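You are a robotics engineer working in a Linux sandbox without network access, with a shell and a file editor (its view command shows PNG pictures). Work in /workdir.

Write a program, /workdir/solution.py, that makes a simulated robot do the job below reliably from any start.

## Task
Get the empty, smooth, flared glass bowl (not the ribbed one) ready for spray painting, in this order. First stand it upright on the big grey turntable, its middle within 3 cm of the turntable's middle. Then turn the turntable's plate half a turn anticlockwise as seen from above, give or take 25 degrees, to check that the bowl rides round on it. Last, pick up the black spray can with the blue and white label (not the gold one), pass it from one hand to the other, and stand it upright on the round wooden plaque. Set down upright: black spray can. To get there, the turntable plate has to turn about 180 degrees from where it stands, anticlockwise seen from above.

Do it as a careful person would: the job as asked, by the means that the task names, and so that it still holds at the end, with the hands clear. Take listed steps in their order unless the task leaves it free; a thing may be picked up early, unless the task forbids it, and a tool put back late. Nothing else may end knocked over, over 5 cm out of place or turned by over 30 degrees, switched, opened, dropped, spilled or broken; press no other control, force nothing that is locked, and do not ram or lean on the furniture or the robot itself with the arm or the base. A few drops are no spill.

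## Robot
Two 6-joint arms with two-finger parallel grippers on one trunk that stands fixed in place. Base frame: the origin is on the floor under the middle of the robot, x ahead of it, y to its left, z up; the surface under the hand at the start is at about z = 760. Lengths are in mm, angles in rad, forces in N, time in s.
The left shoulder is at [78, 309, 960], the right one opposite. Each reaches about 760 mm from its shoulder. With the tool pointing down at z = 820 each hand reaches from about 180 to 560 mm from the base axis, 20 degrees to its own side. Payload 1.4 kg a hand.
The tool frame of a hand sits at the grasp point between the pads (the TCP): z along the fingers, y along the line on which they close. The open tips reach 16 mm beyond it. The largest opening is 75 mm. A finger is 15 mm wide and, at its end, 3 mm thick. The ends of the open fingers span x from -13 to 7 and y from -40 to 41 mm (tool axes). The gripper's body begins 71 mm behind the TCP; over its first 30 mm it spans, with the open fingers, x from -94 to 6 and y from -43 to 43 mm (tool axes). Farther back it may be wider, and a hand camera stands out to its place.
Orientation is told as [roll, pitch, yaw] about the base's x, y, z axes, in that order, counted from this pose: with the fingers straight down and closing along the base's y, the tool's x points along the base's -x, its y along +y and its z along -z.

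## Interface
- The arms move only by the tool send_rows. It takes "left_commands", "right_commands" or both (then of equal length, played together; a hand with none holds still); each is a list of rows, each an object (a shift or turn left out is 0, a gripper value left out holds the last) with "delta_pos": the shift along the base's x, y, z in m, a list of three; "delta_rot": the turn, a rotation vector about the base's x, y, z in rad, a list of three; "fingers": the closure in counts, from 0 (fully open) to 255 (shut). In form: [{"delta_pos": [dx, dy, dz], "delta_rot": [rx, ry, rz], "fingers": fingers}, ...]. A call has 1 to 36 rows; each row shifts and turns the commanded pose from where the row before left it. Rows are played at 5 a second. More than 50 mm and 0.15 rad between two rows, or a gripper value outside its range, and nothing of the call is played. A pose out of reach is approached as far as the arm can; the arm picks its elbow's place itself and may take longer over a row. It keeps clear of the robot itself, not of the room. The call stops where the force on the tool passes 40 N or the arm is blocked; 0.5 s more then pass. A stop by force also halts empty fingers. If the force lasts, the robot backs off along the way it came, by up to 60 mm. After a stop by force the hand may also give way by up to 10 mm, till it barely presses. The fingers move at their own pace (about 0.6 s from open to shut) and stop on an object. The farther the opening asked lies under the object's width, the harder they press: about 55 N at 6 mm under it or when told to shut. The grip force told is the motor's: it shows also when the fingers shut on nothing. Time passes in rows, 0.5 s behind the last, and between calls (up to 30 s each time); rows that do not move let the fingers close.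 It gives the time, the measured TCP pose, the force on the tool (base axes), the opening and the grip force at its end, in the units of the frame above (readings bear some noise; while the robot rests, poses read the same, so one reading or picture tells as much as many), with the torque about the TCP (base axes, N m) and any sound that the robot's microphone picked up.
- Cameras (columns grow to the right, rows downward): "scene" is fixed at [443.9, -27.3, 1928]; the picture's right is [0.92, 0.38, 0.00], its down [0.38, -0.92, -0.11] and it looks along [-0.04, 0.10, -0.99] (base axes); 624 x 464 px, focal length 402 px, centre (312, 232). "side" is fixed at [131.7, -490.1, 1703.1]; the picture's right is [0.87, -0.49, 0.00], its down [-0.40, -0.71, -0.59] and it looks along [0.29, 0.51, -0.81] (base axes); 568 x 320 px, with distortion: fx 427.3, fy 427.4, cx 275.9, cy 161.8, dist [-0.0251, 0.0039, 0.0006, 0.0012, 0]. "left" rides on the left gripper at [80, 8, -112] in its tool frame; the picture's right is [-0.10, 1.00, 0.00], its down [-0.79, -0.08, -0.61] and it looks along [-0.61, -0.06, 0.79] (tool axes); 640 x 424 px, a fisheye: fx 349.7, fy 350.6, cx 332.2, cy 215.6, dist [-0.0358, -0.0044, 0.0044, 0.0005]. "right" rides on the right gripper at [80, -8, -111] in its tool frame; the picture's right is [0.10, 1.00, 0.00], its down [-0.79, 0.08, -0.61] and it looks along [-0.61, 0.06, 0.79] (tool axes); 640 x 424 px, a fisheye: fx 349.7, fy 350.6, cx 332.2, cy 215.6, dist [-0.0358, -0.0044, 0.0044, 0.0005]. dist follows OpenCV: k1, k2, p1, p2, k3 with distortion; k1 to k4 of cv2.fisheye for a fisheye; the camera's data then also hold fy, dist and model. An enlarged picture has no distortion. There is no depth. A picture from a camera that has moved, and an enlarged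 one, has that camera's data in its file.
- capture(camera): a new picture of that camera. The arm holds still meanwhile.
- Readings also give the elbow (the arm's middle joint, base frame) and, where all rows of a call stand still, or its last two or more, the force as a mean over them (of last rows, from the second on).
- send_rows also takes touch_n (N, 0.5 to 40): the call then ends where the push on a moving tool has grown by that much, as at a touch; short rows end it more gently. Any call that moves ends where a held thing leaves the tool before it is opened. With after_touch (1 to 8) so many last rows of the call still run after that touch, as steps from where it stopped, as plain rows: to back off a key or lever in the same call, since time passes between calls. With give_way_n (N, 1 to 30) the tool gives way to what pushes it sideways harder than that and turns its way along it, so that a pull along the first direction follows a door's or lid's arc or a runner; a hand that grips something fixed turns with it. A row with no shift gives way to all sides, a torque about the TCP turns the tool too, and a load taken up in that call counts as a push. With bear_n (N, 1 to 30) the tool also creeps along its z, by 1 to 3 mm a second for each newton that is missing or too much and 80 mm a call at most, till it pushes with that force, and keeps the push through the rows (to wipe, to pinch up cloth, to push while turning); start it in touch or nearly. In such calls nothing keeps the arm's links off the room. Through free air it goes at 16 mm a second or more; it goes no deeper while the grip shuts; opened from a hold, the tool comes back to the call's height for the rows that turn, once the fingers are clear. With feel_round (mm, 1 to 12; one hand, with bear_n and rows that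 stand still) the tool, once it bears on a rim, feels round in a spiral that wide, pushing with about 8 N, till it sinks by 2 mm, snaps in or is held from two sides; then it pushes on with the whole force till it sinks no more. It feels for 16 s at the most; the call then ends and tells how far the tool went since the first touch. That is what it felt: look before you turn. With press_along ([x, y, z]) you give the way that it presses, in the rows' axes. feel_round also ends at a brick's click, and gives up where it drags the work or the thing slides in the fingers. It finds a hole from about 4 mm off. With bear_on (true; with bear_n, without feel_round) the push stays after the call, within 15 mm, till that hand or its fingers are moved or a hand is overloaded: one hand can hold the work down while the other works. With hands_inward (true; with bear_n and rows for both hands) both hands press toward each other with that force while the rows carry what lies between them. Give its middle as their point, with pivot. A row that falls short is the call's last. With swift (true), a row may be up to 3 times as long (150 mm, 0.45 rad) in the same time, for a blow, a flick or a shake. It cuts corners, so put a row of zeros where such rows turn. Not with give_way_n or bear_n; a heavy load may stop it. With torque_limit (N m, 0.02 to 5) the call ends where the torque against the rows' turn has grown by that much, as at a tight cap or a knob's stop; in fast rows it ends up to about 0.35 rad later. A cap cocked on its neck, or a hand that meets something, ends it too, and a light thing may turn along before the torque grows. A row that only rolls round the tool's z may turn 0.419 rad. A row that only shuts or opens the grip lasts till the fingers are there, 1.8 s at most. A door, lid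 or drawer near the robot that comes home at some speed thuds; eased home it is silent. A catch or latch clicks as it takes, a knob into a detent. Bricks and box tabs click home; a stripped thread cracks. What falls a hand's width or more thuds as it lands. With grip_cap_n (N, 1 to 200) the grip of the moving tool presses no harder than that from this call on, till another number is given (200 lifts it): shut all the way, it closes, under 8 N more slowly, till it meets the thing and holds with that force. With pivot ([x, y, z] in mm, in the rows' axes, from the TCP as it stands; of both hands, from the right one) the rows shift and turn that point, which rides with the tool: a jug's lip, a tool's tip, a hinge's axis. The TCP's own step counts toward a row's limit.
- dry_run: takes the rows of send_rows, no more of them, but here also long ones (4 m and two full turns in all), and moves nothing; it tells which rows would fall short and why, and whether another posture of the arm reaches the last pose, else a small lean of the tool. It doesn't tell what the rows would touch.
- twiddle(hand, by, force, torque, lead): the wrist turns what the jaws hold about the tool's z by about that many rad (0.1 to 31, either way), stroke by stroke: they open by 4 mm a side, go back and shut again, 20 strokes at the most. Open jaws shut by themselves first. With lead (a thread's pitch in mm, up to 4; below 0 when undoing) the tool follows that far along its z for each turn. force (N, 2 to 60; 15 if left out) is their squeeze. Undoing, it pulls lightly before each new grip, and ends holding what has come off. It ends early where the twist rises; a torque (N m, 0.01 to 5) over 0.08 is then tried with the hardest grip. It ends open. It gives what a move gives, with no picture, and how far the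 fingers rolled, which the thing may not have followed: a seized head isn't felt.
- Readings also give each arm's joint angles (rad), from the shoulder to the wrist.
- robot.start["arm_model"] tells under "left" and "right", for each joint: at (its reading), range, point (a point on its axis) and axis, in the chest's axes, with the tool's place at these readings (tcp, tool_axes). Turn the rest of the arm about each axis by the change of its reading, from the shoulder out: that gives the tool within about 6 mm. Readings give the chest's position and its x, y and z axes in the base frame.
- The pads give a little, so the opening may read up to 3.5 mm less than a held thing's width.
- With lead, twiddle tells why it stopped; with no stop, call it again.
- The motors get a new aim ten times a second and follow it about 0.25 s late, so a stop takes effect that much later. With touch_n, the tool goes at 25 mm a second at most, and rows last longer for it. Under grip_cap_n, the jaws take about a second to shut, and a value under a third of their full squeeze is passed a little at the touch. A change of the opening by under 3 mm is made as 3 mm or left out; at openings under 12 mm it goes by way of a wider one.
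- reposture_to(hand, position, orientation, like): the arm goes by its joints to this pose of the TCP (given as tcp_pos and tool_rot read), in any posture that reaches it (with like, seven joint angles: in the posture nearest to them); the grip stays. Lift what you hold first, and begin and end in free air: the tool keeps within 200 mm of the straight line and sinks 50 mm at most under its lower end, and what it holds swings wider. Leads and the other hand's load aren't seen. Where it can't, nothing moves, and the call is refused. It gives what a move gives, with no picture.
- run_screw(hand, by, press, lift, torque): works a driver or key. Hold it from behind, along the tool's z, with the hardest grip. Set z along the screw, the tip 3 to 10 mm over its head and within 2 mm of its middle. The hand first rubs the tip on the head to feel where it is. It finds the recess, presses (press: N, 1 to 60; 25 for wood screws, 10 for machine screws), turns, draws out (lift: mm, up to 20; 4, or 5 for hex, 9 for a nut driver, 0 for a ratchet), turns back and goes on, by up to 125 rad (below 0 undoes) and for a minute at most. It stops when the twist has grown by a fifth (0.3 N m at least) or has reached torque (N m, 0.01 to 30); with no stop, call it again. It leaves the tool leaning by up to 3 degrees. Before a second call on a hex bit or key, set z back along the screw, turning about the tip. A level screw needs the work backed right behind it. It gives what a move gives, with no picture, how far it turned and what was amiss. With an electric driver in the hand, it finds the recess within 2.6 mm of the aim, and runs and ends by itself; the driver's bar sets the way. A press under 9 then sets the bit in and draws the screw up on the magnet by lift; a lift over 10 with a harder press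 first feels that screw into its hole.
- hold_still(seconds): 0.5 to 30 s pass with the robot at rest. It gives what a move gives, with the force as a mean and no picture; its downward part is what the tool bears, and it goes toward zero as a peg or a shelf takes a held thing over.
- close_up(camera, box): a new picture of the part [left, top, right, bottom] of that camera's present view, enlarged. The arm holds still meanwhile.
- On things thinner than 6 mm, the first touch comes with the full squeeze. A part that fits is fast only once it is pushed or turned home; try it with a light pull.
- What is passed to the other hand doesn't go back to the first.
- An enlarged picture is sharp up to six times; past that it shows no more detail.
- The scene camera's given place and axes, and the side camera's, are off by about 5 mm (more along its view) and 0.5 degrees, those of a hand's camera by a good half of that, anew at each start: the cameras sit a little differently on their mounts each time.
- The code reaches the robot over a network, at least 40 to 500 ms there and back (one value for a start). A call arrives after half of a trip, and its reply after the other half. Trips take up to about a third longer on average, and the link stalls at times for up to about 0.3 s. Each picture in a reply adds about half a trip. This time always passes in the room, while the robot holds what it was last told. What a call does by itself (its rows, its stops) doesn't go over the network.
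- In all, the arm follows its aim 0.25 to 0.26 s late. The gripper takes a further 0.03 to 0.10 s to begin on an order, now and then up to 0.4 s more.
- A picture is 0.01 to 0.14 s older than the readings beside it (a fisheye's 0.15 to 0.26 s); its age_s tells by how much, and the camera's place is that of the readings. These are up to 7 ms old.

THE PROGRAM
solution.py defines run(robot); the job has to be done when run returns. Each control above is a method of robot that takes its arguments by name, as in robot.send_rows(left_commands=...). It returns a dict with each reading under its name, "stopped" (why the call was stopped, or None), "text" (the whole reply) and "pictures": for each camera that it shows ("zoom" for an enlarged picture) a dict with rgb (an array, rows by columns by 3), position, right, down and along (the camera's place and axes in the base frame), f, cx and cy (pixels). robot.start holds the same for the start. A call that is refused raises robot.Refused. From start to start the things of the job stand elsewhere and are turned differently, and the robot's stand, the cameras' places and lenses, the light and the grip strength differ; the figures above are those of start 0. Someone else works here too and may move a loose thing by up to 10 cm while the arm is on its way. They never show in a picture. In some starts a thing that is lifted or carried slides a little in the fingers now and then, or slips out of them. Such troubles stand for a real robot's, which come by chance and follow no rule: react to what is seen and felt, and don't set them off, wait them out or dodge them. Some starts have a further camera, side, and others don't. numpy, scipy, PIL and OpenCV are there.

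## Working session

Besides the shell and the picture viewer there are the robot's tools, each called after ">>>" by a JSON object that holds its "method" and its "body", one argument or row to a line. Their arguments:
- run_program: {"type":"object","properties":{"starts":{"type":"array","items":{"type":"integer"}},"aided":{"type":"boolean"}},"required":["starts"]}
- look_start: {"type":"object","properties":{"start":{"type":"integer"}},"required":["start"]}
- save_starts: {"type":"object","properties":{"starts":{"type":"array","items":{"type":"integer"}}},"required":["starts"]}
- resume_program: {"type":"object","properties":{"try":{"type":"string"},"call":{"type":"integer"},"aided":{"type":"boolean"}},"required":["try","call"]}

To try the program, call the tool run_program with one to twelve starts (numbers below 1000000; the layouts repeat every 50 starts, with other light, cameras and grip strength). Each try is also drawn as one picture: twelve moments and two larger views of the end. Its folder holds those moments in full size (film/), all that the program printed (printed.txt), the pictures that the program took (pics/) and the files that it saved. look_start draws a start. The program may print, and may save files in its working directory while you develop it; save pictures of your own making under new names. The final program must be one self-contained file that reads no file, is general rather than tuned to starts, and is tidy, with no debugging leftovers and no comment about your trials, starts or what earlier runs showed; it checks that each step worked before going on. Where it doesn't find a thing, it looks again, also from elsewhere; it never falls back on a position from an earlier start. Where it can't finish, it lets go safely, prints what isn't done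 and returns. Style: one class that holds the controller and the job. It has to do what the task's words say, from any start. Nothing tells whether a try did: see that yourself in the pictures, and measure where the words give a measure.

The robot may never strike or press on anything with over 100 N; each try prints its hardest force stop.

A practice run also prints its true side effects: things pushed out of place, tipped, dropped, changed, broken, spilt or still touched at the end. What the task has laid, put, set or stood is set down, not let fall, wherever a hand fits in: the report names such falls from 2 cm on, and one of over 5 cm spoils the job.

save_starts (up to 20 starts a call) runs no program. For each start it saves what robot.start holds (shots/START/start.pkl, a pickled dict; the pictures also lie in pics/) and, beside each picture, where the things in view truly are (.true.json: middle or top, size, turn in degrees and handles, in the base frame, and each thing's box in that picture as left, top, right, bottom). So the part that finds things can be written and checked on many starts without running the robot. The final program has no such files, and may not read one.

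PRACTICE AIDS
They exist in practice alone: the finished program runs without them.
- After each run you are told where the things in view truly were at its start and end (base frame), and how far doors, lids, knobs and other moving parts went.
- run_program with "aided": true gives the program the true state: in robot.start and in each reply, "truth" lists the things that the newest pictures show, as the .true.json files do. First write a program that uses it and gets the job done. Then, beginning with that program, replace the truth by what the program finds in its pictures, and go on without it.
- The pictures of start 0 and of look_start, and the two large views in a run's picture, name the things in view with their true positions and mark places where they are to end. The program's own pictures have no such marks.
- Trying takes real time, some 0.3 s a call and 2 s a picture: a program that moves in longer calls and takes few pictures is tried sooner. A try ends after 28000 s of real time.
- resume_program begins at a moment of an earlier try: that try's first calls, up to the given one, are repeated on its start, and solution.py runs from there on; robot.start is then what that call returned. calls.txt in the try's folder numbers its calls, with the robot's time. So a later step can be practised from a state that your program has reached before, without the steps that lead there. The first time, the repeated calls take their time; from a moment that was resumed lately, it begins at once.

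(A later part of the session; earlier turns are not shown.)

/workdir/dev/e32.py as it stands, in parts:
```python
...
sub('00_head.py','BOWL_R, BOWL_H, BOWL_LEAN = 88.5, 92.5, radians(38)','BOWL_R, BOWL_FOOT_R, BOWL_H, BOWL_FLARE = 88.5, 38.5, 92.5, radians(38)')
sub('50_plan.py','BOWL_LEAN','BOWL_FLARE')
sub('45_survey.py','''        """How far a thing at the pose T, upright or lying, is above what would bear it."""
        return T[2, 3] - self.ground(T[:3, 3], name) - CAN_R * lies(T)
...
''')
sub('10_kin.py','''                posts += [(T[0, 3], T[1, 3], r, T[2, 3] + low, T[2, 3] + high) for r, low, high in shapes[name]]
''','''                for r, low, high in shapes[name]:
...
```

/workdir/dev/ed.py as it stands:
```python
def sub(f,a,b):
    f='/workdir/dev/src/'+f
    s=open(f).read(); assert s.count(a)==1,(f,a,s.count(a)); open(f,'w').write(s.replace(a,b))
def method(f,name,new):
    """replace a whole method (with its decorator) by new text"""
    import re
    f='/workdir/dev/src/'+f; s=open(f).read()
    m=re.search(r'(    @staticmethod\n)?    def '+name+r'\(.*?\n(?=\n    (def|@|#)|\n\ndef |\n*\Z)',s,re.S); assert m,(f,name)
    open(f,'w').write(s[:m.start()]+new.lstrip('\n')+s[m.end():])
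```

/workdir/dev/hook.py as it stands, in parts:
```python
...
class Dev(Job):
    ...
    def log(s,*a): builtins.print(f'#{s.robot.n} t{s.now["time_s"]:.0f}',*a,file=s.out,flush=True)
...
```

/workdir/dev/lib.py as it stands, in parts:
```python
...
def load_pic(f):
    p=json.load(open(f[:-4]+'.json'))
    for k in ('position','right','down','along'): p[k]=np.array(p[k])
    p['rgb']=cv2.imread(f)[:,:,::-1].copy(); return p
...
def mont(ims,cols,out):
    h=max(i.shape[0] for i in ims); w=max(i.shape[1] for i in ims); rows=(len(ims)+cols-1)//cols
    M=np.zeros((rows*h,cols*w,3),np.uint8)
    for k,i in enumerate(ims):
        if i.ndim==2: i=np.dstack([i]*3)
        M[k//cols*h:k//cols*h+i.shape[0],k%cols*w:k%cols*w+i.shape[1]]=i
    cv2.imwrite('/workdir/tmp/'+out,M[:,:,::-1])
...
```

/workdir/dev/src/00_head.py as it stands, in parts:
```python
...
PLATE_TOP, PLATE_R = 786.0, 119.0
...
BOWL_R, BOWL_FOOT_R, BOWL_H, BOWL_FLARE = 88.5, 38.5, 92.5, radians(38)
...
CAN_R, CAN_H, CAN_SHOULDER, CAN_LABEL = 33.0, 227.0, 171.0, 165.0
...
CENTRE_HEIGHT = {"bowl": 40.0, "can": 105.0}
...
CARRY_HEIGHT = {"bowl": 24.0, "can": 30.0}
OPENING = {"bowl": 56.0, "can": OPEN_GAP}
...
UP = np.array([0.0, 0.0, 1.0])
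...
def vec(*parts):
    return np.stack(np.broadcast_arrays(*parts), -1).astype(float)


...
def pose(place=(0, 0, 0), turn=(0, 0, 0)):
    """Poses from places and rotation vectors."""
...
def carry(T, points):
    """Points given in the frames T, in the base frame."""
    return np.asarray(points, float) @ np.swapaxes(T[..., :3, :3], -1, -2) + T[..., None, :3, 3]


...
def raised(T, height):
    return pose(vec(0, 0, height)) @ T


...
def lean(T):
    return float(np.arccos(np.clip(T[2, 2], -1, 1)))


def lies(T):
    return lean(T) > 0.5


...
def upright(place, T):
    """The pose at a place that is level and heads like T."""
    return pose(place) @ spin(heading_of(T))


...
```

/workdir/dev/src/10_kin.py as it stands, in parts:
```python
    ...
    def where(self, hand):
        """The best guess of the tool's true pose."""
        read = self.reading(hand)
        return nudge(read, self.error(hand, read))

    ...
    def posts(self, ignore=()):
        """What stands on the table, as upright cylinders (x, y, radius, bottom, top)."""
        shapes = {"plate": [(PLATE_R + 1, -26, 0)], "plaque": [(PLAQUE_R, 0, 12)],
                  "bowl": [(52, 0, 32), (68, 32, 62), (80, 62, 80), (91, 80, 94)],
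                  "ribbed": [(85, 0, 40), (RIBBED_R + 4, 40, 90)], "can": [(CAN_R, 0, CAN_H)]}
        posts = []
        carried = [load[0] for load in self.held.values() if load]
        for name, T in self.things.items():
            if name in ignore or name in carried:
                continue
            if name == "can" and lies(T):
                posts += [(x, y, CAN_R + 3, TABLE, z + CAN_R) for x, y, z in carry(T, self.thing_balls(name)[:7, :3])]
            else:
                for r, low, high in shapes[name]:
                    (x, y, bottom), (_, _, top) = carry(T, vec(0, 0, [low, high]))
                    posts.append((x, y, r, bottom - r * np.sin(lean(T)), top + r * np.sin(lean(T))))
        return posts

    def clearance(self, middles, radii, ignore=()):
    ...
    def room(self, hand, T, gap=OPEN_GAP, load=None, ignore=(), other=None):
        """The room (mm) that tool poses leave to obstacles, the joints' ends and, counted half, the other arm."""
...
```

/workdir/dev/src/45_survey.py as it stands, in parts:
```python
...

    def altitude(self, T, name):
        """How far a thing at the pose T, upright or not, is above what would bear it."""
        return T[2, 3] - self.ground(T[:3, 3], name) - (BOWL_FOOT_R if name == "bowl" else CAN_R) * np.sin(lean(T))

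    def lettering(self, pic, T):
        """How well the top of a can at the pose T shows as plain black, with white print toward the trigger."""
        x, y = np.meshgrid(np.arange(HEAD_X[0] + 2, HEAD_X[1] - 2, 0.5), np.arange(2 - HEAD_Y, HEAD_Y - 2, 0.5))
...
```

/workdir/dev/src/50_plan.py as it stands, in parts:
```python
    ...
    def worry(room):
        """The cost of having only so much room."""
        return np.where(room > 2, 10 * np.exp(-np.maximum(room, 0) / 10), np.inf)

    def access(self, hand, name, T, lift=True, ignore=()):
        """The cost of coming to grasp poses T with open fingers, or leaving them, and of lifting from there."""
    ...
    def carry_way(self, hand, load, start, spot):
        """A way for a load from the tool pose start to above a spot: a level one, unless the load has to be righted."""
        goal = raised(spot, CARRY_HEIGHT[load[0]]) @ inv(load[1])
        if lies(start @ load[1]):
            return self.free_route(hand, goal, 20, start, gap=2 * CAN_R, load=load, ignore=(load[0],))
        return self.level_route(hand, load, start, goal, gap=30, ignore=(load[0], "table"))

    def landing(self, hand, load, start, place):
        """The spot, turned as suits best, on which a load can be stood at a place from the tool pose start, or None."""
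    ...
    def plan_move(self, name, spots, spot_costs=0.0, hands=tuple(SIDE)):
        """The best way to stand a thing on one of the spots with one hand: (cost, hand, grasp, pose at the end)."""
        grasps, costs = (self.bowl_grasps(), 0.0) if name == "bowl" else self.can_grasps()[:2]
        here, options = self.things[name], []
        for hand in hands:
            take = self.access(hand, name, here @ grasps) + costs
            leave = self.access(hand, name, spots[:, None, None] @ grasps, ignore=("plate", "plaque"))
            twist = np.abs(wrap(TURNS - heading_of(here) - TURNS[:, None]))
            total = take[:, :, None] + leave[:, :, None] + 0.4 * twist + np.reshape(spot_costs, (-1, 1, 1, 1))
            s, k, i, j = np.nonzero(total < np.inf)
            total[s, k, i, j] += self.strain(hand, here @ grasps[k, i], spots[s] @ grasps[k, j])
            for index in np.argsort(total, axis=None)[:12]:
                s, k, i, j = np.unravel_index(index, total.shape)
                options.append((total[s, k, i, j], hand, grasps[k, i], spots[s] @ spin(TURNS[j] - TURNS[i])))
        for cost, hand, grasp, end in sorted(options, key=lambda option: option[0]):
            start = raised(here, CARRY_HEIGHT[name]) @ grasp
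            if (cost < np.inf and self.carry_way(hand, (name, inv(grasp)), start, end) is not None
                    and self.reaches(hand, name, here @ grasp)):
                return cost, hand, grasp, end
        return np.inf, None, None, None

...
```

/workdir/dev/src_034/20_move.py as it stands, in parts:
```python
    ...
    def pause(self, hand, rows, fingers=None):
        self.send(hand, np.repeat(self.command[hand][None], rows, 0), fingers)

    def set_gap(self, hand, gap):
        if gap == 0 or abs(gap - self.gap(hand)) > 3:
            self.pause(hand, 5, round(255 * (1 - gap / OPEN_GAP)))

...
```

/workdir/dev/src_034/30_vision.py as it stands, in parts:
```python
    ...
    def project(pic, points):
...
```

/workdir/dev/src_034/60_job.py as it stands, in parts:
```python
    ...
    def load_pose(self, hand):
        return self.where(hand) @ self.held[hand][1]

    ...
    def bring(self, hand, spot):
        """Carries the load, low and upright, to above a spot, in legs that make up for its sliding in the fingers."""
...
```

```bash
cd /workdir/dev; cat > e33.py <<'E'
from ed import *
method('45_survey.py','altitude','''
    def altitude(self, T, name):
        """How far a thing at the pose T, upright or not, is above what would bear it."""
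        ground = self.ground(carry(T, [CENTRE_HEIGHT.get(name, 0) * UP])[0], name)
        return T[2, 3] - (BOWL_FOOT_R if name == "bowl" else CAN_R) * np.sin(lean(T)) - ground
''')
sub('10_kin.py','''                for r, low, high in shapes[name]:
                    (x, y, bottom), (_, _, top) = carry(T, vec(0, 0, [low, high]))
                    posts.append((x, y, r, bottom - r * np.sin(lean(T)), top + r * np.sin(lean(T))))
''','''                for r, low, high in shapes[name]:
                    x, y, z = carry(T, [(low + high) / 2 * UP])[0]
                    half = (high - low) / 2 + r * np.sin(lean(T))
                    posts.append((x, y, r, z - half, z + half))
''')
sub('50_plan.py','''        here, options = self.things[name], []
        for hand in hands:
            take = self.access(hand, name, here @ grasps) + costs
''','''        here, options = self.things[name], []
        lifted = raised(here if lies(here) else upright(here[:3, 3], here), CARRY_HEIGHT[name])
        for hand in hands:
            take = costs + np.maximum(self.access(hand, name, here @ grasps),
                                      self.worry(self.room(hand, lifted @ grasps, OPENING[name], ignore=(name,))))
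''')
sub('50_plan.py','''            start = raised(here, CARRY_HEIGHT[name]) @ grasp
            if (cost < np.inf and self.carry_way(hand, (name, inv(grasp)), start, end) is not None
''','''            if (cost < np.inf and self.carry_way(hand, (name, inv(grasp)), lifted @ grasp, end) is not None
''')
E
python3 e33.py
cat > h_edge.py <<'E'
_Dev=Dev
class Dev(_Dev):
    dropped=False
    def deliver(s,hand,under):
        if s.dropped or under!='plate': return super().deliver(hand,under)
        s.dropped=True; rng=np.random.default_rng(int(abs(s.now['time_s'])*100))
        P=s.things['plate']; here=s.load_pose(hand)[:3,3]; a0=np.arctan2(*(here-P[:3,3])[1::-1]); d=rng.uniform(3,34)
        for da in (0,0.3,-0.3,0.6,-0.6,1,-1):
            place=pose(P[:3,3]+(PLATE_R+d)*vec(np.cos(a0+da),np.sin(a0+da),0))
            spot=s.landing(hand,s.held[hand],s.where(hand),place)
            if spot is not None: break
        else: return super().deliver(hand,under)
        s.log('EDGE DROP',d); builtins.print('edge drop',round(d))
        s.bring(hand,spot); s.set_gap(hand,40); s.pause(hand,5)
    def turn_plate(s):
        s.log('STOP'); raise RuntimeError('stop')
E
python3 build.py hook.py h_edge.py
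```

```text
1659 lines
```

>>> {"method": "run_program", "body": {
  "starts": [150,151,152,153,154,156],
  "aided": true
}}

```text
start 150: the program ran to its end; ended at 549 s after 222 calls; force stops 0; side effects: flared bowl tipped; small ball was pushed out of place; ribbed bowl was pushed out of place; small ball was pushed out of place; small ball was pushed out of place; small ball was pushed out of place; picture: runs/035_start150/film.png
truly, at the start (base frame, mm): flared bowl middle [665.0, 94.0, 807.0], turned 68.0 degrees; turntable top [678.0, -192.0, 786.0], turned -90.0 degrees; turntable plate middle [678.0, -192.0, 782.0], turned to 0.0 degrees (shut 0.0, open 360.0); black spray paint can middle [328.0, 215.0, 873.0], turned -43.0 degrees; round wooden plaque middle [455.0, -229.0, 766.0], turned 119.0 degrees; black can trigger middle [306.0, 236.0, 960.0], turned to -0.0 degrees (shut 0.0, open 17.0)
truly, at the end (base frame, mm): flared bowl middle [673.0, 26.0, 815.0], turned 174.0 degrees; turntable top [678.0, -192.0, 786.0], turned -108.0 degrees; turntable plate middle [678.0, -192.0, 782.0], turned to -18.0 degrees (shut 0.0, open 360.0); black spray paint can middle [328.0, 215.0, 873.0], turned -43.0 degrees; round wooden plaque middle [455.0, -229.0, 766.0], turned 119.0 degrees
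truly, parts that move: turntable plate turns from 0 (shut) to 360 (open) degrees: 0 at the start, -18.7 to 0 on the way, -18 at the end; black can trigger turns from 0 (shut) to 17 (open) degrees: -0 at the start, -0 to -0 on the way, -0 at the end; outlet switch turns from -14 (shut) to 14 (open) degrees: 14 at the start, 14 to 14 on the way, 14 at the end; wire stand turns from 0 (shut) to 60 (open) degrees: -0 at the start, -0 to -0 on the way, -0 at the end; glue gun trigger turns from 0 (shut) to 18 (open) degrees: -0 at the start, -0 to -0 on the way, -0 at the end; loaded glue stick slides from 0 (shut) to 100 (open) mm: 30 at the start, 30 to 30 on the way, 30 at the end
edge drop 30
Setback: the bowl has slipped out of the right hand.
Setback: the bowl is not where it was seen.
Setback: the bowl is not where it was seen.
Setback: the bowl is not where it was seen.
Setback: the bowl is not where it was seen.
Not done: the bowl is not on the turntable's middle; the plate has not made its half turn; the can is not passed over and stood on the plaque.

start 151: the program ran to its end; ended at 616 s after 236 calls; force stops 0; side effects: flared bowl tipped; picture: runs/035_start151/film.png
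truly, at the start (base frame, mm): flared bowl middle [670.0, 80.0, 807.0], turned -98.0 degrees; turntable top [678.0, -192.0, 786.0], turned -90.0 degrees; turntable plate middle [678.0, -192.0, 782.0], turned to 0.0 degrees (shut 0.0, open 360.0); black spray paint can middle [367.0, 219.0, 873.0], turned 99.0 degrees; round wooden plaque middle [482.0, -140.0, 766.0], turned -123.0 degrees; black can trigger middle [372.0, 189.0, 960.0], turned to -0.0 degrees (shut 0.0, open 17.0)
truly, at the end (base frame, mm): flared bowl middle [674.0, 3.0, 815.0], turned -46.0 degrees; turntable top [678.0, -192.0, 786.0], turned -91.0 degrees; turntable plate middle [678.0, -192.0, 782.0], turned to -0.8 degrees (shut 0.0, open 360.0); black spray paint can middle [367.0, 219.0, 873.0], turned 99.0 degrees; round wooden plaque middle [482.0, -140.0, 766.0], turned -123.0 degrees
truly, parts that move: turntable plate turns from 0 (shut) to 360 (open) degrees: 0 at the start, -0.8 to 0 on the way, -0.8 at the end; black can trigger turns from 0 (shut) to 17 (open) degrees: -0 at the start, -0 to -0 on the way, -0 at the end; outlet switch turns from -14 (shut) to 14 (open) degrees: 14 at the start, 14 to 14 on the way, 14 at the end; wire stand turns from 0 (shut) to 60 (open) degrees: -0 at the start, -0 to -0 on the way, -0 at the end; glue gun trigger turns from 0 (shut) to 18 (open) degrees: -0 at the start, -0 to -0 on the way, -0 at the end; loaded glue stick slides from 0 (shut) to 100 (open) mm: 30 at the start, 30 to 30 on the way, 30 at the end
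edge drop 5
Setback: the bowl has slipped out of the right hand.
Setback: the bowl is not where it was seen.
Setback: the bowl is not where it was seen.
Setback: the bowl is not where it was seen.
Setback: neither hand can move the bowl.
Setback: the bowl is not where it was seen.
Setback: the bowl is not where it was seen.
Setback: the bowl is not where it was seen.
Setback: the bowl is not where it was seen.
Not done: the bowl is not on the turntable's middle; the plate has not made its half turn; the can is not passed over and stood on the plaque.

start 152: the program ran to its end; ended at 199 s after 110 calls; force stops 0; side effects: none; picture: runs/035_start152/film.png
truly, at the start (base frame, mm): flared bowl middle [613.0, 127.0, 807.0], turned -82.0 degrees; turntable top [578.0, -142.0, 786.0], turned -90.0 degrees; turntable plate middle [578.0, -142.0, 782.0], turned to 0.0 degrees (shut 0.0, open 360.0); black spray paint can middle [411.0, 218.0, 873.0], turned 124.0 degrees; round wooden plaque middle [395.0, 69.0, 766.0], turned -3.0 degrees; black can trigger middle [428.0, 193.0, 960.0], turned to -0.0 degrees (shut 0.0, open 17.0); ribbed bowl middle [588.0, 402.0, 804.0], turned -90.0 degrees; bag of wooden balls middle [596.0, 422.0, 776.0], its own corners [[530.0, 380.0, 774.0], [593.0, 345.0, 770.0], [657.0, 453.0, 802.0], [593.0, 489.0, 805.0]], 86% lying open; sanding block middle [495.0, -485.0, 775.0], turned -15.0 degrees
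truly, at the end (base frame, mm): flared bowl middle [574.0, -143.0, 833.0], turned -69.0 degrees; turntable top [578.0, -142.0, 786.0], turned -90.0 degrees; turntable plate middle [578.0, -142.0, 782.0], turned to 0.1 degrees (shut 0.0, open 360.0); black spray paint can middle [411.0, 218.0, 873.0], turned 124.0 degrees; round wooden plaque middle [395.0, 69.0, 766.0], turned -3.0 degrees
truly, parts that move: turntable plate turns from 0 (shut) to 360 (open) degrees: 0 at the start, 0 to 2.1 on the way, 0.1 at the end; black can trigger turns from 0 (shut) to 17 (open) degrees: -0 at the start, -0 to -0 on the way, -0 at the end; outlet switch turns from -14 (shut) to 14 (open) degrees: 14 at the start, 14 to 14 on the way, 14 at the end; wire stand turns from 0 (shut) to 60 (open) degrees: -0 at the start, -0 to -0 on the way, -0 at the end; glue gun trigger turns from 0 (shut) to 18 (open) degrees: -0 at the start, -0 to -0 on the way, -0 at the end; loaded glue stick slides from 0 (shut) to 100 (open) mm: 30 at the start, 30 to 30 on the way, 30 at the end
edge drop 28
Setback: the bowl has slipped out of the right hand.
solution.py", line 1639, in run
    try: j.run()
         ~~~~~^^
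  File "solution.py", line 1557, in run
    steps[0][1]()
    ~~~~~~~~~~~^^
  File "solution.py", line 1659, in turn_plate
    s.log('STOP'); raise RuntimeError('stop')
                   ^^^^^^^^^^^^^^^^^^^^^^^^^^
RuntimeError: stop

start 153: the program ran to its end; ended at 140 s after 82 calls; force stops 0; side effects: flared bowl tipped; picture: runs/035_start153/film.png
truly, at the start (base frame, mm): flared bowl middle [577.0, 38.0, 807.0], turned -113.0 degrees; turntable top [578.0, -242.0, 786.0], turned -90.0 degrees; turntable plate middle [578.0, -242.0, 782.0], turned to 0.0 degrees (shut 0.0, open 360.0); black spray paint can middle [367.0, 41.0, 873.0], turned -95.0 degrees; round wooden plaque middle [295.0, -181.0, 766.0], turned -33.0 degrees; black can trigger middle [370.0, 72.0, 960.0], turned to -0.0 degrees (shut 0.0, open 17.0); ribbed bowl middle [588.0, 302.0, 804.0], turned -90.0 degrees; bag of wooden balls middle [596.0, 322.0, 776.0], its own corners [[530.0, 280.0, 774.0], [593.0, 245.0, 770.0], [657.0, 353.0, 802.0], [593.0, 389.0, 805.0]], 86% lying open; sanding block middle [495.0, -585.0, 775.0], turned -15.0 degrees
truly, at the end (base frame, mm): flared bowl middle [604.0, -47.0, 815.0], turned -68.0 degrees; turntable top [578.0, -242.0, 786.0], turned -95.0 degrees; turntable plate middle [578.0, -242.0, 782.0], turned to -5.3 degrees (shut 0.0, open 360.0); black spray paint can middle [367.0, 41.0, 873.0], turned -95.0 degrees; round wooden plaque middle [295.0, -181.0, 766.0], turned -33.0 degrees
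truly, parts that move: turntable plate turns from 0 (shut) to 360 (open) degrees: 0 at the start, -5.3 to 0 on the way, -5.3 at the end; black can trigger turns from 0 (shut) to 17 (open) degrees: -0 at the start, -0 to -0 on the way, -0 at the end; outlet switch turns from -14 (shut) to 14 (open) degrees: 14 at the start, 14 to 14 on the way, 14 at the end; wire stand turns from 0 (shut) to 60 (open) degrees: -0 at the start, -0 to -0 on the way, -0 at the end; glue gun trigger turns from 0 (shut) to 18 (open) degrees: -0 at the start, -0 to -0 on the way, -0 at the end; loaded glue stick slides from 0 (shut) to 100 (open) mm: 30 at the start, 30 to 30 on the way, 30 at the end
edge drop 18
Setback: the bowl has slipped out of the right hand.
Setback: neither hand can move the bowl.
Setback: neither hand can move the bowl.
Setback: neither hand can move the bowl.
Setback: neither hand can move the bowl.
Not done: the bowl is not on the turntable's middle; the plate has not made its half turn; the can is not passed over and stood on the plaque.

start 154: the program ran to its end; ended at 516 s after 238 calls; force stops 0; side effects: none; picture: runs/035_start154/film.png
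truly, at the start (base frame, mm): flared bowl middle [544.0, -306.0, 807.0], turned -145.0 degrees; turntable top [344.0, -544.0, 786.0], turned -135.0 degrees; turntable plate middle [344.0, -544.0, 782.0], turned to 0.0 degrees (shut 0.0, open 360.0); black spray paint can middle [313.0, -96.0, 873.0], turned 40.0 degrees; round wooden plaque middle [173.0, -243.0, 766.0], turned 158.0 degrees; black can trigger middle [289.0, -116.0, 960.0], turned to -0.0 degrees (shut 0.0, open 17.0)
truly, at the end (base frame, mm): flared bowl middle [457.0, -418.0, 817.0], turned -130.0 degrees; turntable top [344.0, -544.0, 786.0], turned -141.0 degrees; turntable plate middle [344.0, -544.0, 782.0], turned to -5.6 degrees (shut 0.0, open 360.0); black spray paint can middle [313.0, -96.0, 873.0], turned 40.0 degrees; round wooden plaque middle [173.0, -243.0, 766.0], turned 158.0 degrees; outlet switch middle [185.0, -765.0, 798.0], turned to 14.0 degrees (shut -14.0, open 14.0); sanding block middle [43.0, -728.0, 775.0], turned -60.0 degrees; glue gun plug middle [241.0, -820.0, 801.0], turned -135.0 degrees
truly, parts that move: turntable plate turns from 0 (shut) to 360 (open) degrees: 0 at the start, -5.6 to 0 on the way, -5.6 at the end; black can trigger turns from 0 (shut) to 17 (open) degrees: -0 at the start, -0 to -0 on the way, -0 at the end; outlet switch turns from -14 (shut) to 14 (open) degrees: 14 at the start, 14 to 14 on the way, 14 at the end; wire stand turns from 0 (shut) to 60 (open) degrees: -0 at the start, -0 to -0 on the way, -0 at the end; glue gun trigger turns from 0 (shut) to 18 (open) degrees: -0 at the start, -0 to -0 on the way, -0 at the end; loaded glue stick slides from 0 (shut) to 100 (open) mm: 30 at the start, 30 to 30 on the way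, 30 at the end; desk fan speed dial turns from 0 (shut) to 120 (open) degrees: 0 at the start, 0 to 0 on the way, 0 at the end; desk fan vanes turns from 0 (shut) to 180 (open) degrees: 0 at the start, 0 to 0 on the way, 0 at the end
edge drop 27
Setback: the bowl has slipped out of the right hand.
Setback: the bowl is not where it was seen.
Setback: neither hand can move the bowl.
Setback: the bowl is nowhere to be seen.
Setback: the bowl is not where it was seen.
Setback: the bowl is not where it was seen.
Setback: the bowl is not where it was seen.
Setback: the bowl is not where it was seen.
Not done: the bowl is not on the turntable's middle; the plate has not made its half turn; the can is not passed over and stood on the plaque.

start 156: the program ran to its end; ended at 897 s after 433 calls; force stops 0; side effects: flared bowl tipped; picture: runs/035_start156/film.png
truly, at the start (base frame, mm): flared bowl middle [724.0, 125.0, 807.0], turned 177.0 degrees; turntable top [678.0, -192.0, 786.0], turned -90.0 degrees; turntable plate middle [678.0, -192.0, 782.0], turned to 0.0 degrees (shut 0.0, open 360.0); black spray paint can middle [356.0, 223.0, 873.0], turned 86.0 degrees; round wooden plaque middle [399.0, -9.0, 766.0], turned -14.0 degrees; black can trigger middle [354.0, 192.0, 960.0], turned to -0.0 degrees (shut 0.0, open 17.0)
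truly, at the end (base frame, mm): flared bowl middle [655.0, 2.0, 815.0], turned -157.0 degrees; turntable top [678.0, -192.0, 786.0], turned -104.0 degrees; turntable plate middle [678.0, -192.0, 782.0], turned to -14.0 degrees (shut 0.0, open 360.0); black spray paint can middle [356.0, 223.0, 873.0], turned 86.0 degrees; round wooden plaque middle [399.0, -9.0, 766.0], turned -14.0 degrees
truly, parts that move: turntable plate turns from 0 (shut) to 360 (open) degrees: 0 at the start, -14 to 0 on the way, -14 at the end; black can trigger turns from 0 (shut) to 17 (open) degrees: -0 at the start, -0 to -0 on the way, -0 at the end; wire stand turns from 0 (shut) to 60 (open) degrees: -0 at the start, -0 to -0 on the way, -0 at the end; glue gun trigger turns from 0 (shut) to 18 (open) degrees: -0 at the start, -0 to -0 on the way, -0 at the end; loaded glue stick slides from 0 (shut) to 100 (open) mm: 30 at the start, 30 to 30 on the way, 30 at the end; outlet switch turns from -14 (shut) to 14 (open) degrees: 14 at the start, 14 to 14 on the way, 14 at the end; desk fan speed dial turns from 0 (shut) to 120 (open) degrees: 0 at the start, 0 to 0 on the way, 0 at the end; desk fan vanes turns from 0 (shut) to 180 (open) degrees: 0 at the start, 0 to 0 on the way, 0 at the end
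edge drop 17
Setback: the bowl has slipped out of the right hand.
Setback: the bowl is not where it was seen.
Setback: the bowl is nowhere to be seen.
Setback: neither hand can move the bowl.
Setback: neither hand can move the bowl.
Setback: the bowl is not where it was seen.
Setback: neither hand can move the bowl.
Setback: the bowl is not where it was seen.
Setback: neither hand can move the bowl.
Setback: the bowl is not where it was seen.
Setback: the bowl is not where it was seen.
Setback: the bowl is not where it was seen.
Setback: neither hand can move the bowl.
Setback: neither hand can move the bowl.
Setback: the bowl is not where it was seen.
Setback: the bowl is not where it was seen.
Not done: the bowl is not on the turntable's middle; the plate has not made its half turn; the can is not passed over and stood on the plaque.
```

```bash
cd /workdir; for s in 150 151 152 153 154 156; do echo == $s; grep -v '   [lr] ' runs/035_start$s/log.txt | sed -n '/EDGE/,$p' | grep "INSPECT bowl\|SIGHT\|SAY\|TAKE\|LOAD" | cut -c1-200 | head -14; done
```

```text
== 150
#48 t114 LOAD right bowl sup 0.75 change [-0.5  0.4 -0.8] [ 0.1  0.4 -0. ] | vs true [ 4.  -2.5 -0.4] tilt 1.7/3 z778.0
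#51 t122 SAY Setback: the bowl has slipped out of the right hand.
#60 t136 INSPECT bowl sup 0.07 at [711.2 -52.8 760. ] | vs true [ 67.2 -55.8  -8. ] tilt 0.0/60 z686.0
#61 t136 INSPECT bowl sup 0.29 at [605.8  42.8 760. ] | vs true [-38.2  39.8  -8. ] tilt 0.0/60 z686.0
#62 t136 INSPECT bowl sup 0.35 at [ 863.1 -289.2  760. ] | vs true [ 219.1 -292.2   -8. ] tilt 0.0/60 z686.0
#63 t136 INSPECT bowl sup 0.66 at [684.6 327.9 760. ] | vs true [ 40.6 324.9  -8. ] tilt 0.0/60 z686.0
#64 t136 TAKE left bowl [-78.4  12.7  81. ]z[ 5.9 -1.6 -7.9]
#68 t153 SIGHT left bowl sup 0.53 change [ 7.7 -3.3 -1.2] [-0.5  0.8 -0.3] err [ 6.  -7.2 -4. ] [-3.4  2.2  2. ] | vs true [ 40.6 324.9  -8. ] tilt 0.0/60 z686.0
#73 t160 SIGHT left bowl sup 0.49 change [3.  4.7 2.8] [-0.8  0.6  0.3] err [ 8.9 -2.5 -1.5] [-4.2  2.9  2.2] | vs true [ 40.6 324.9  -8. ] tilt 0.0/60 z686.0
#78 t168 SIGHT left bowl sup 0.61 REJECTED change [ 0.1 -0.   0.1] [ 0.1 -0.  -0. ] err [ 9.1 -2.  -1.7] [-4.1  2.9  2.2] | vs true [ 40.6 324.9  -8. ] tilt 0.0/60 z686.0
#85 t179 LOAD left bowl sup 0.28 change [0. 0. 0.] [0. 0. 0.] | vs true [ 43.  324.   22.2] tilt 0.7/60 z686.0
#90 t186 LOAD left bowl sup 0.25 change [0. 0. 0.] [0. 0. 0.] | vs true [ 25.3 245.6  23.8] tilt 1.4/60 z686.0
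#93 t191 LOAD left bowl sup 0.31 change [  5.5  -2.6 -11.6] [ 0.  -0.6  0. ] | vs true [ 10.4 162.6  17.8] tilt 2.9/60 z686.0
#97 t198 LOAD left bowl sup 0.25 change [0. 0. 0.] [0. 0. 0.] | vs true [-34.7  81.6  26.9] tilt 1.6/56 z705.0
== 151
#49 t114 LOAD right bowl sup 0.76 change [ 1.   0.7 -0.8] [ 0.1 -0.1 -0. ] | vs true [13.5 -5.1  1.4] tilt 1.6/3 z777.0
#52 t122 SAY Setback: the bowl has slipped out of the right hand.
#61 t136 INSPECT bowl sup 0.04 at [699.6 -68.5 760. ] | vs true [ 25.6 -71.5  -8. ] tilt 0.0/60 z691.0
#62 t136 INSPECT bowl sup 0.31 at [ 890.7 -290.7  760. ] | vs true [ 216.7 -293.7   -8. ] tilt 0.0/60 z691.0
#63 t136 INSPECT bowl sup 0.26 at [ 674.2 -151.1  786. ] | vs true [   0.2 -154.1   18. ] tilt 0.0/60 z691.0
#64 t136 INSPECT bowl sup 0.26 at [ 703.2 -168.4  786. ] | vs true [  29.2 -171.4   18. ] tilt 0.0/60 z691.0
#73 t179 TAKE right bowl [-61.5 -50.2  81. ]z[ 4.4  4.4 -7.9]
#76 t186 SIGHT right bowl sup 0.11 REJECTED change [0. 0. 0.] [0. 0. 0.] err [ 6.3 -6.  -1.3] [0.6 1.1 2.4] | vs true [ -74.5 -166.4   -8. ] tilt 0.0/60 z691.0
#76 t186 SAY Setback: the bowl is not where it was seen.
#84 t198 INSPECT bowl sup 0.13 at [ 591.4 -185.4  786. ] | vs true [ -82.6 -188.4   18. ] tilt 0.0/60 z691.0
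#85 t198 INSPECT bowl sup 0.33 at [ 891.5 -290.2  760. ] | vs true [ 217.5 -293.2   -8. ] tilt 0.0/60 z691.0
#86 t198 INSPECT bowl sup 0.28 at [ 700.  -163.7  786. ] | vs true [  26.  -166.7   18. ] tilt 0.0/60 z691.0
#87 t198 INSPECT bowl sup 0.28 at [ 673.3 -152.4  786. ] | vs true [  -0.7 -155.4   18. ] tilt 0.0/60 z691.0
#98 t244 TAKE right bowl [-72.4 -32.6  81. ]z[ 5.3  3.1 -7.9]
== 152
#55 t112 LOAD right bowl sup 0.76 change [-1.4 -3.1  2.1] [-0.8 -0.2  0. ] | vs true [ 6.2 -7.4  0.1] tilt 1.3/1 z789.0
#57 t117 SAY Setback: the bowl has slipped out of the right hand.
#67 t132 INSPECT bowl sup 0.51 at [590.8 -10.5 777.5] | vs true [ 1.6 -7.4  0.4] tilt 27.1/28 z727.0
#68 t132 TAKE right bowl [-61.5 -50.2  81. ]z[ 4.4  4.4 -7.9]
#71 t142 SIGHT right bowl sup 0.72 change [ 0.4 -1.7 -0.3] [ 0.9 -0.9  0.9] err [  4.1 -16.1  -4.4] [-2.1  1.2 -0.3] | vs true [ 1.6 -7.4  0.4] tilt 27.1/28 z727.0
#74 t146 SIGHT right bowl sup 0.77 change [-1.   1.9  0.1] [ 0.2 -0.3  0.5] err [  2.9 -14.4  -4.6] [-2.1  0.9  0. ] | vs true [ 1.6 -7.4  0.4] tilt 27.1/28 z727.0
#78 t150 SIGHT right bowl sup 0.75 change [0.6 0.7 0.1] [ 0.2 -0.2  0.2] err [  2.9 -13.9  -4.8] [-2.   0.9  0.1] | vs true [ 1.6 -7.4  0.4] tilt 27.1/28 z727.0
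#83 t158 LOAD right bowl sup 0.73 change [ 0.9  2.  -1.9] [ 0.8 -0.9  0. ] | vs true [ 2.7 -5.6  1. ] tilt 26.6/27 z743.0
#91 t171 LOAD right bowl sup 0.80 change [ 0.7  1.2 -0.7] [ 0.3  0.  -0. ] | vs true [ 5.3 -7.6 -1.1] tilt 0.5/1 z805.0
#94 t175 SIGHT right plate sup 0.75 change [-0.9  0.5  2.4] [ 0.4 -0.2  0.1] err [  3.3 -10.2  -4.1] [-1.  3. -1.] | vs true [  0.3 -11.   -0. ] tilt 0.0/None z0
#96 t176 LOAD right bowl sup 0.79 change [-1.5 -2.5  0.8] [-0.7  0.2  0. ] | vs true [ 3.4 -8.8  0.6] tilt 0.6/1 z809.0
#109 t196 INSPECT bowl sup 0.79 at [ 574.5 -152.6  786. ] | vs true [ 0.4 -9.6  0. ] tilt 0.0/0 z786.0
== 153
#45 t96 LOAD right bowl sup 0.71 change [ 0.9  2.9 -1.2] [ 0.6  0.2 -0. ] | vs true [7.6 4.2 1.4] tilt 2.0/2 z785.0
#47 t101 SAY Setback: the bowl has slipped out of the right hand.
#57 t116 INSPECT bowl sup 0.09 at [601.6 -96.8 760. ] | vs true [ -2.4 -49.8  -8. ] tilt 0.0/60 z694.0
#58 t116 INSPECT bowl sup 0.29 at [620.1  18.3 760. ] | vs true [16.1 65.3 -8. ] tilt 0.0/60 z694.0
#59 t116 INSPECT bowl sup 0.53 at [ 851.3 -607.6  760. ] | vs true [ 247.3 -560.6   -8. ] tilt 0.0/60 z694.0
#60 t116 INSPECT bowl sup 0.42 at [589.3 286.8 760. ] | vs true [-14.7 333.8  -8. ] tilt 0.0/60 z694.0
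#61 t116 SAY Setback: neither hand can move the bowl.
#66 t116 INSPECT bowl sup 0.52 at [ 851.4 -607.2  760. ] | vs true [ 247.4 -560.2   -8. ] tilt 0.0/60 z694.0
#67 t116 SAY Setback: neither hand can move the bowl.
#72 t116 INSPECT bowl sup 0.54 at [ 851.4 -607.4  760. ] | vs true [ 247.4 -560.4   -8. ] tilt 0.0/60 z694.0
#73 t116 SAY Setback: neither hand can move the bowl.
#78 t116 INSPECT bowl sup 0.49 at [ 851.6 -607.4  760. ] | vs true [ 247.6 -560.4   -8. ] tilt 0.0/60 z694.0
#79 t116 INSPECT bowl sup 0.28 at [630.4  12.6 760. ] | vs true [26.4 59.6 -8. ] tilt 0.0/60 z694.0
#80 t116 INSPECT bowl sup 0.49 at [591.1 288.  760. ] | vs true [-12.9 335.   -8. ] tilt 0.0/60 z694.0
== 154
#53 t98 LOAD right bowl sup 0.57 change [-0.7  1.7  0.9] [ 0.4 -0.   0. ] | vs true [ 3.1 -3.1  1.2] tilt 0.8/1 z796.0
#55 t103 SAY Setback: the bowl has slipped out of the right hand.
#65 t115 INSPECT bowl sup 0.26 at [ 464.2 -413.9  760. ] | vs true [  7.2   4.1 -10. ] tilt 0.0/21 z736.0
#66 t115 INSPECT bowl sup 0.34 at [ 478.6 -406.1  760. ] | vs true [ 21.6  11.9 -10. ] tilt 0.0/21 z736.0
#67 t115 INSPECT bowl sup 0.29 at [ 349.6 -808.4  760. ] | vs true [-107.4 -390.4  -10. ] tilt 0.0/21 z736.0
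#68 t115 INSPECT bowl sup 0.28 at [ 373.3 -773.3  760. ] | vs true [ -83.7 -355.3  -10. ] tilt 0.0/21 z736.0
#79 t152 TAKE right bowl [-78.4 -12.7  81. ]z[ 5.9  1.6 -7.9]
#82 t156 SIGHT right bowl sup 0.15 REJECTED change [ 0.  -0.3  0.1] [ 0. -0.  0.] err [7.1 4.8 0.7] [ 4.5  1.8 -4.1] | vs true [ -79.8 -221.4  -10. ] tilt 0.0/21 z736.0
#82 t156 SAY Setback: the bowl is not where it was seen.
#90 t165 INSPECT bowl sup 0.10 at [ 373.9 -621.6  786. ] | vs true [ -83.1 -203.6   16. ] tilt 0.0/21 z736.0
#91 t165 INSPECT bowl sup 0.33 at [ 479.  -405.8  760. ] | vs true [ 22.   12.2 -10. ] tilt 0.0/21 z736.0
#92 t165 INSPECT bowl sup 0.28 at [ 350.3 -805.7  760. ] | vs true [-106.7 -387.7  -10. ] tilt 0.0/21 z736.0
#93 t165 INSPECT bowl sup 0.27 at [ 373.5 -773.3  760. ] | vs true [ -83.5 -355.3  -10. ] tilt 0.0/21 z736.0
#103 t196 SAY Setback: neither hand can move the bowl.
== 156
#91 t162 LOAD right bowl sup 0.77 change [-0.9 -0.4 -0.1] [-0.1  0.4  0. ] | vs true [ 3.5 12.7  0.7] tilt 1.1/2 z787.0
#93 t167 SAY Setback: the bowl has slipped out of the right hand.
#104 t181 INSPECT bowl sup 0.04 at [680.4 -32.8 760. ] | vs true [ 25.4 -34.8  -8. ] tilt 0.0/60 z711.0
#105 t181 INSPECT bowl sup 0.28 at [ 872.2 -262.1  760. ] | vs true [ 217.2 -264.1   -8. ] tilt 0.0/60 z711.0
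#106 t181 INSPECT bowl sup 0.31 at [623.1  68.9 760. ] | vs true [-31.9  66.9  -8. ] tilt 0.0/60 z711.0
#107 t181 INSPECT bowl sup 0.42 at [669.3 355.7 760. ] | vs true [ 14.3 353.7  -8. ] tilt 0.0/60 z711.0
#112 t200 TAKE right bowl [-79.   8.  81.]z[ 6.2  0.  -7.9]
#115 t208 SIGHT right bowl sup 0.35 REJECTED change [-0.1 -0.1 -0.1] [ 0. -0. -0.] err [-2.4  8.9 -2.8] [-0.9  0.8 -0.5] | vs true [ 131.4 -162.1   -8. ] tilt 0.0/60 z711.0
#115 t208 SAY Setback: the bowl is not where it was seen.
#123 t219 INSPECT bowl sup 0.10 at [ 772.4 -158.5  786. ] | vs true [ 117.4 -160.5   18. ] tilt 0.0/60 z711.0
#124 t219 INSPECT bowl sup 0.26 at [ 872.7 -261.2  760. ] | vs true [ 217.7 -263.2   -8. ] tilt 0.0/60 z711.0
#125 t219 INSPECT bowl sup 0.32 at [622.6  69.1 760. ] | vs true [-32.4  67.1  -8. ] tilt 0.0/60 z711.0
#126 t219 INSPECT bowl sup 0.26 at [ 657.1 -112.6  786. ] | vs true [   2.1 -114.6   18. ] tilt 0.0/60 z711.0
#154 t319 SAY Setback: the bowl is nowhere to be seen.
```

View /workdir/runs/035_start150/film.png

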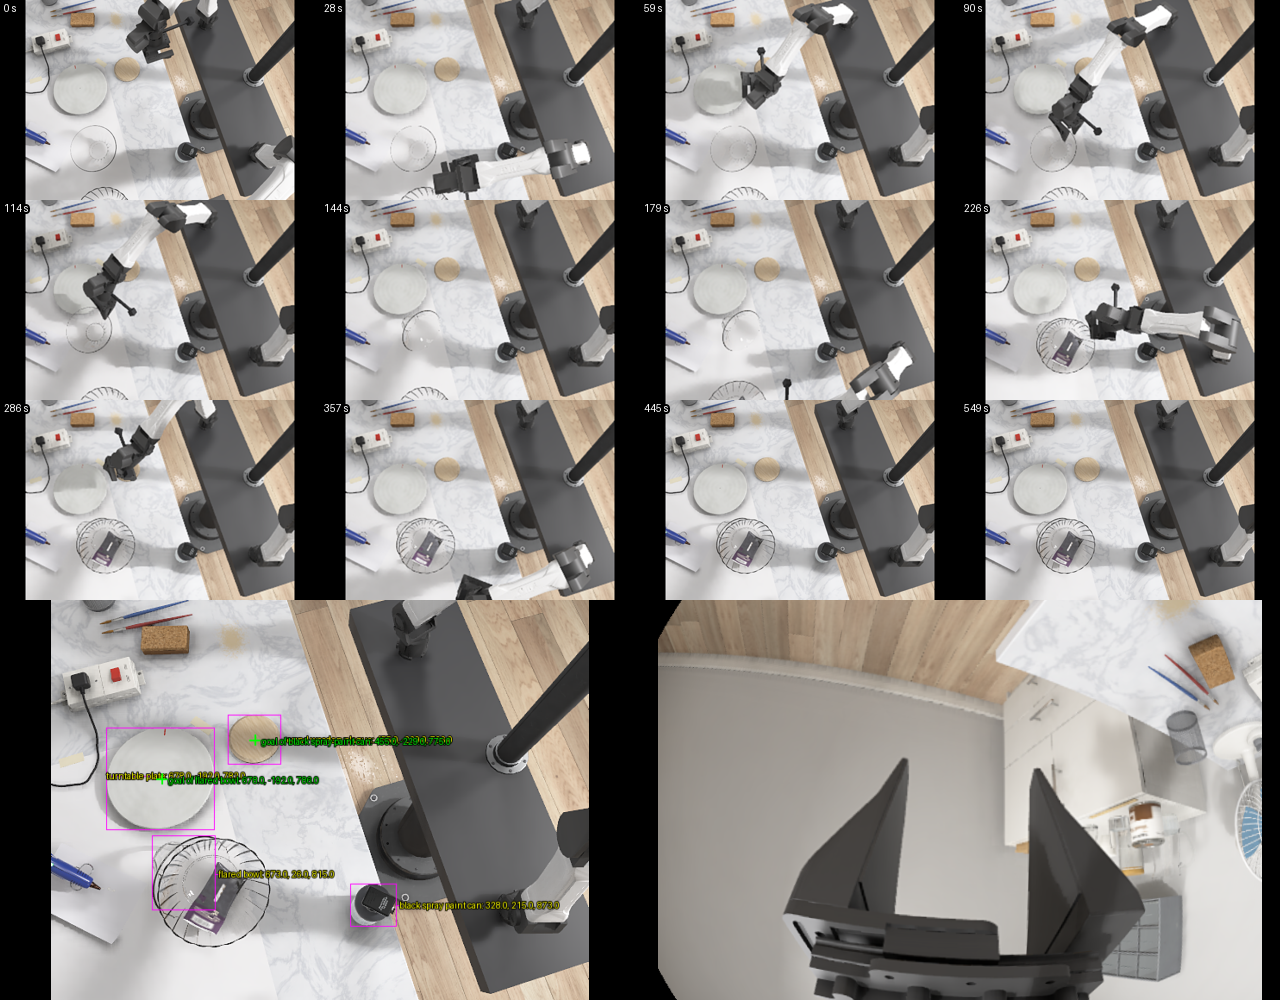

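```bash
cd /workdir; cat > dev/t49.py <<'E'
import glob,os,re,lib,numpy as np
truth={150:(644,3,815),151:(674,3,815),152:(589,-3,820),153:(604,-47,815),154:(457,-418,817),156:(655,2,815)}
ims=[]
for s,c in truth.items():
    run=f'/workdir/runs/035_start{s}'
    n=int(re.search(r'#(\d+) t\d+ SAY Setback: the bowl has slipped',open(run+'/log.txt').read())[1])
    best=None
    fs=sorted(glob.glob(run+'/pics/*_zoom.png')); sc=[f for f in sorted(glob.glob(run+'/pics/*_scene.png'))]
    print(s,n,[os.path.basename(f) for f in sc][:6])
    k0=[int(os.path.basename(f)[:3]) for f in sc if int(os.path.basename(f)[:3])>n][0]
    for f in fs:
        k=int(os.path.basename(f)[:3])
        if not k0<k<k0+12: continue
        q=lib.load_pic(f); d=np.linalg.norm(lib.project(q,np.array(c,float))-np.array(q['rgb'].shape[1::-1])/2)
        if best is None or d<best[0]: best=(d,f,q)
    print(best[:2]); ims.append(best[2]['rgb'])
lib.mont(ims,3,'lying.png')
E
cd dev; python3 t49.py
```

```text
150 51 ['000_scene.png', '007_scene.png', '073_scene.png', '140_scene.png', '167_scene.png', '216_scene.png']
(np.float64(93.42445840528133), '/workdir/runs/035_start150/pics/078_zoom.png')
151 52 ['000_scene.png', '007_scene.png', '075_scene.png', '104_scene.png', '133_scene.png', '156_scene.png']
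(np.float64(155.7536392355578), '/workdir/runs/035_start151/pics/079_zoom.png')
152 57 ['000_scene.png', '007_scene.png', '082_scene.png', '110_scene.png', '130_scene.png']
(np.float64(54.61594400060385), '/workdir/runs/035_start152/pics/086_zoom.png')
153 47 ['000_scene.png', '007_scene.png', '068_scene.png', '078_scene.png', '084_scene.png', '090_scene.png']
(np.float64(99.72050484847715), '/workdir/runs/035_start153/pics/072_zoom.png')
154 55 ['000_scene.png', '007_scene.png', '076_scene.png', '106_scene.png', '126_scene.png', '166_scene.png']
(np.float64(43.583179510404776), '/workdir/runs/035_start154/pics/080_zoom.png')
156 93 ['000_scene.png', '007_scene.png', '079_scene.png', '123_scene.png', '145_scene.png', '187_scene.png']
(np.float64(101.32437964071993), '/workdir/runs/035_start156/pics/127_zoom.png')
```

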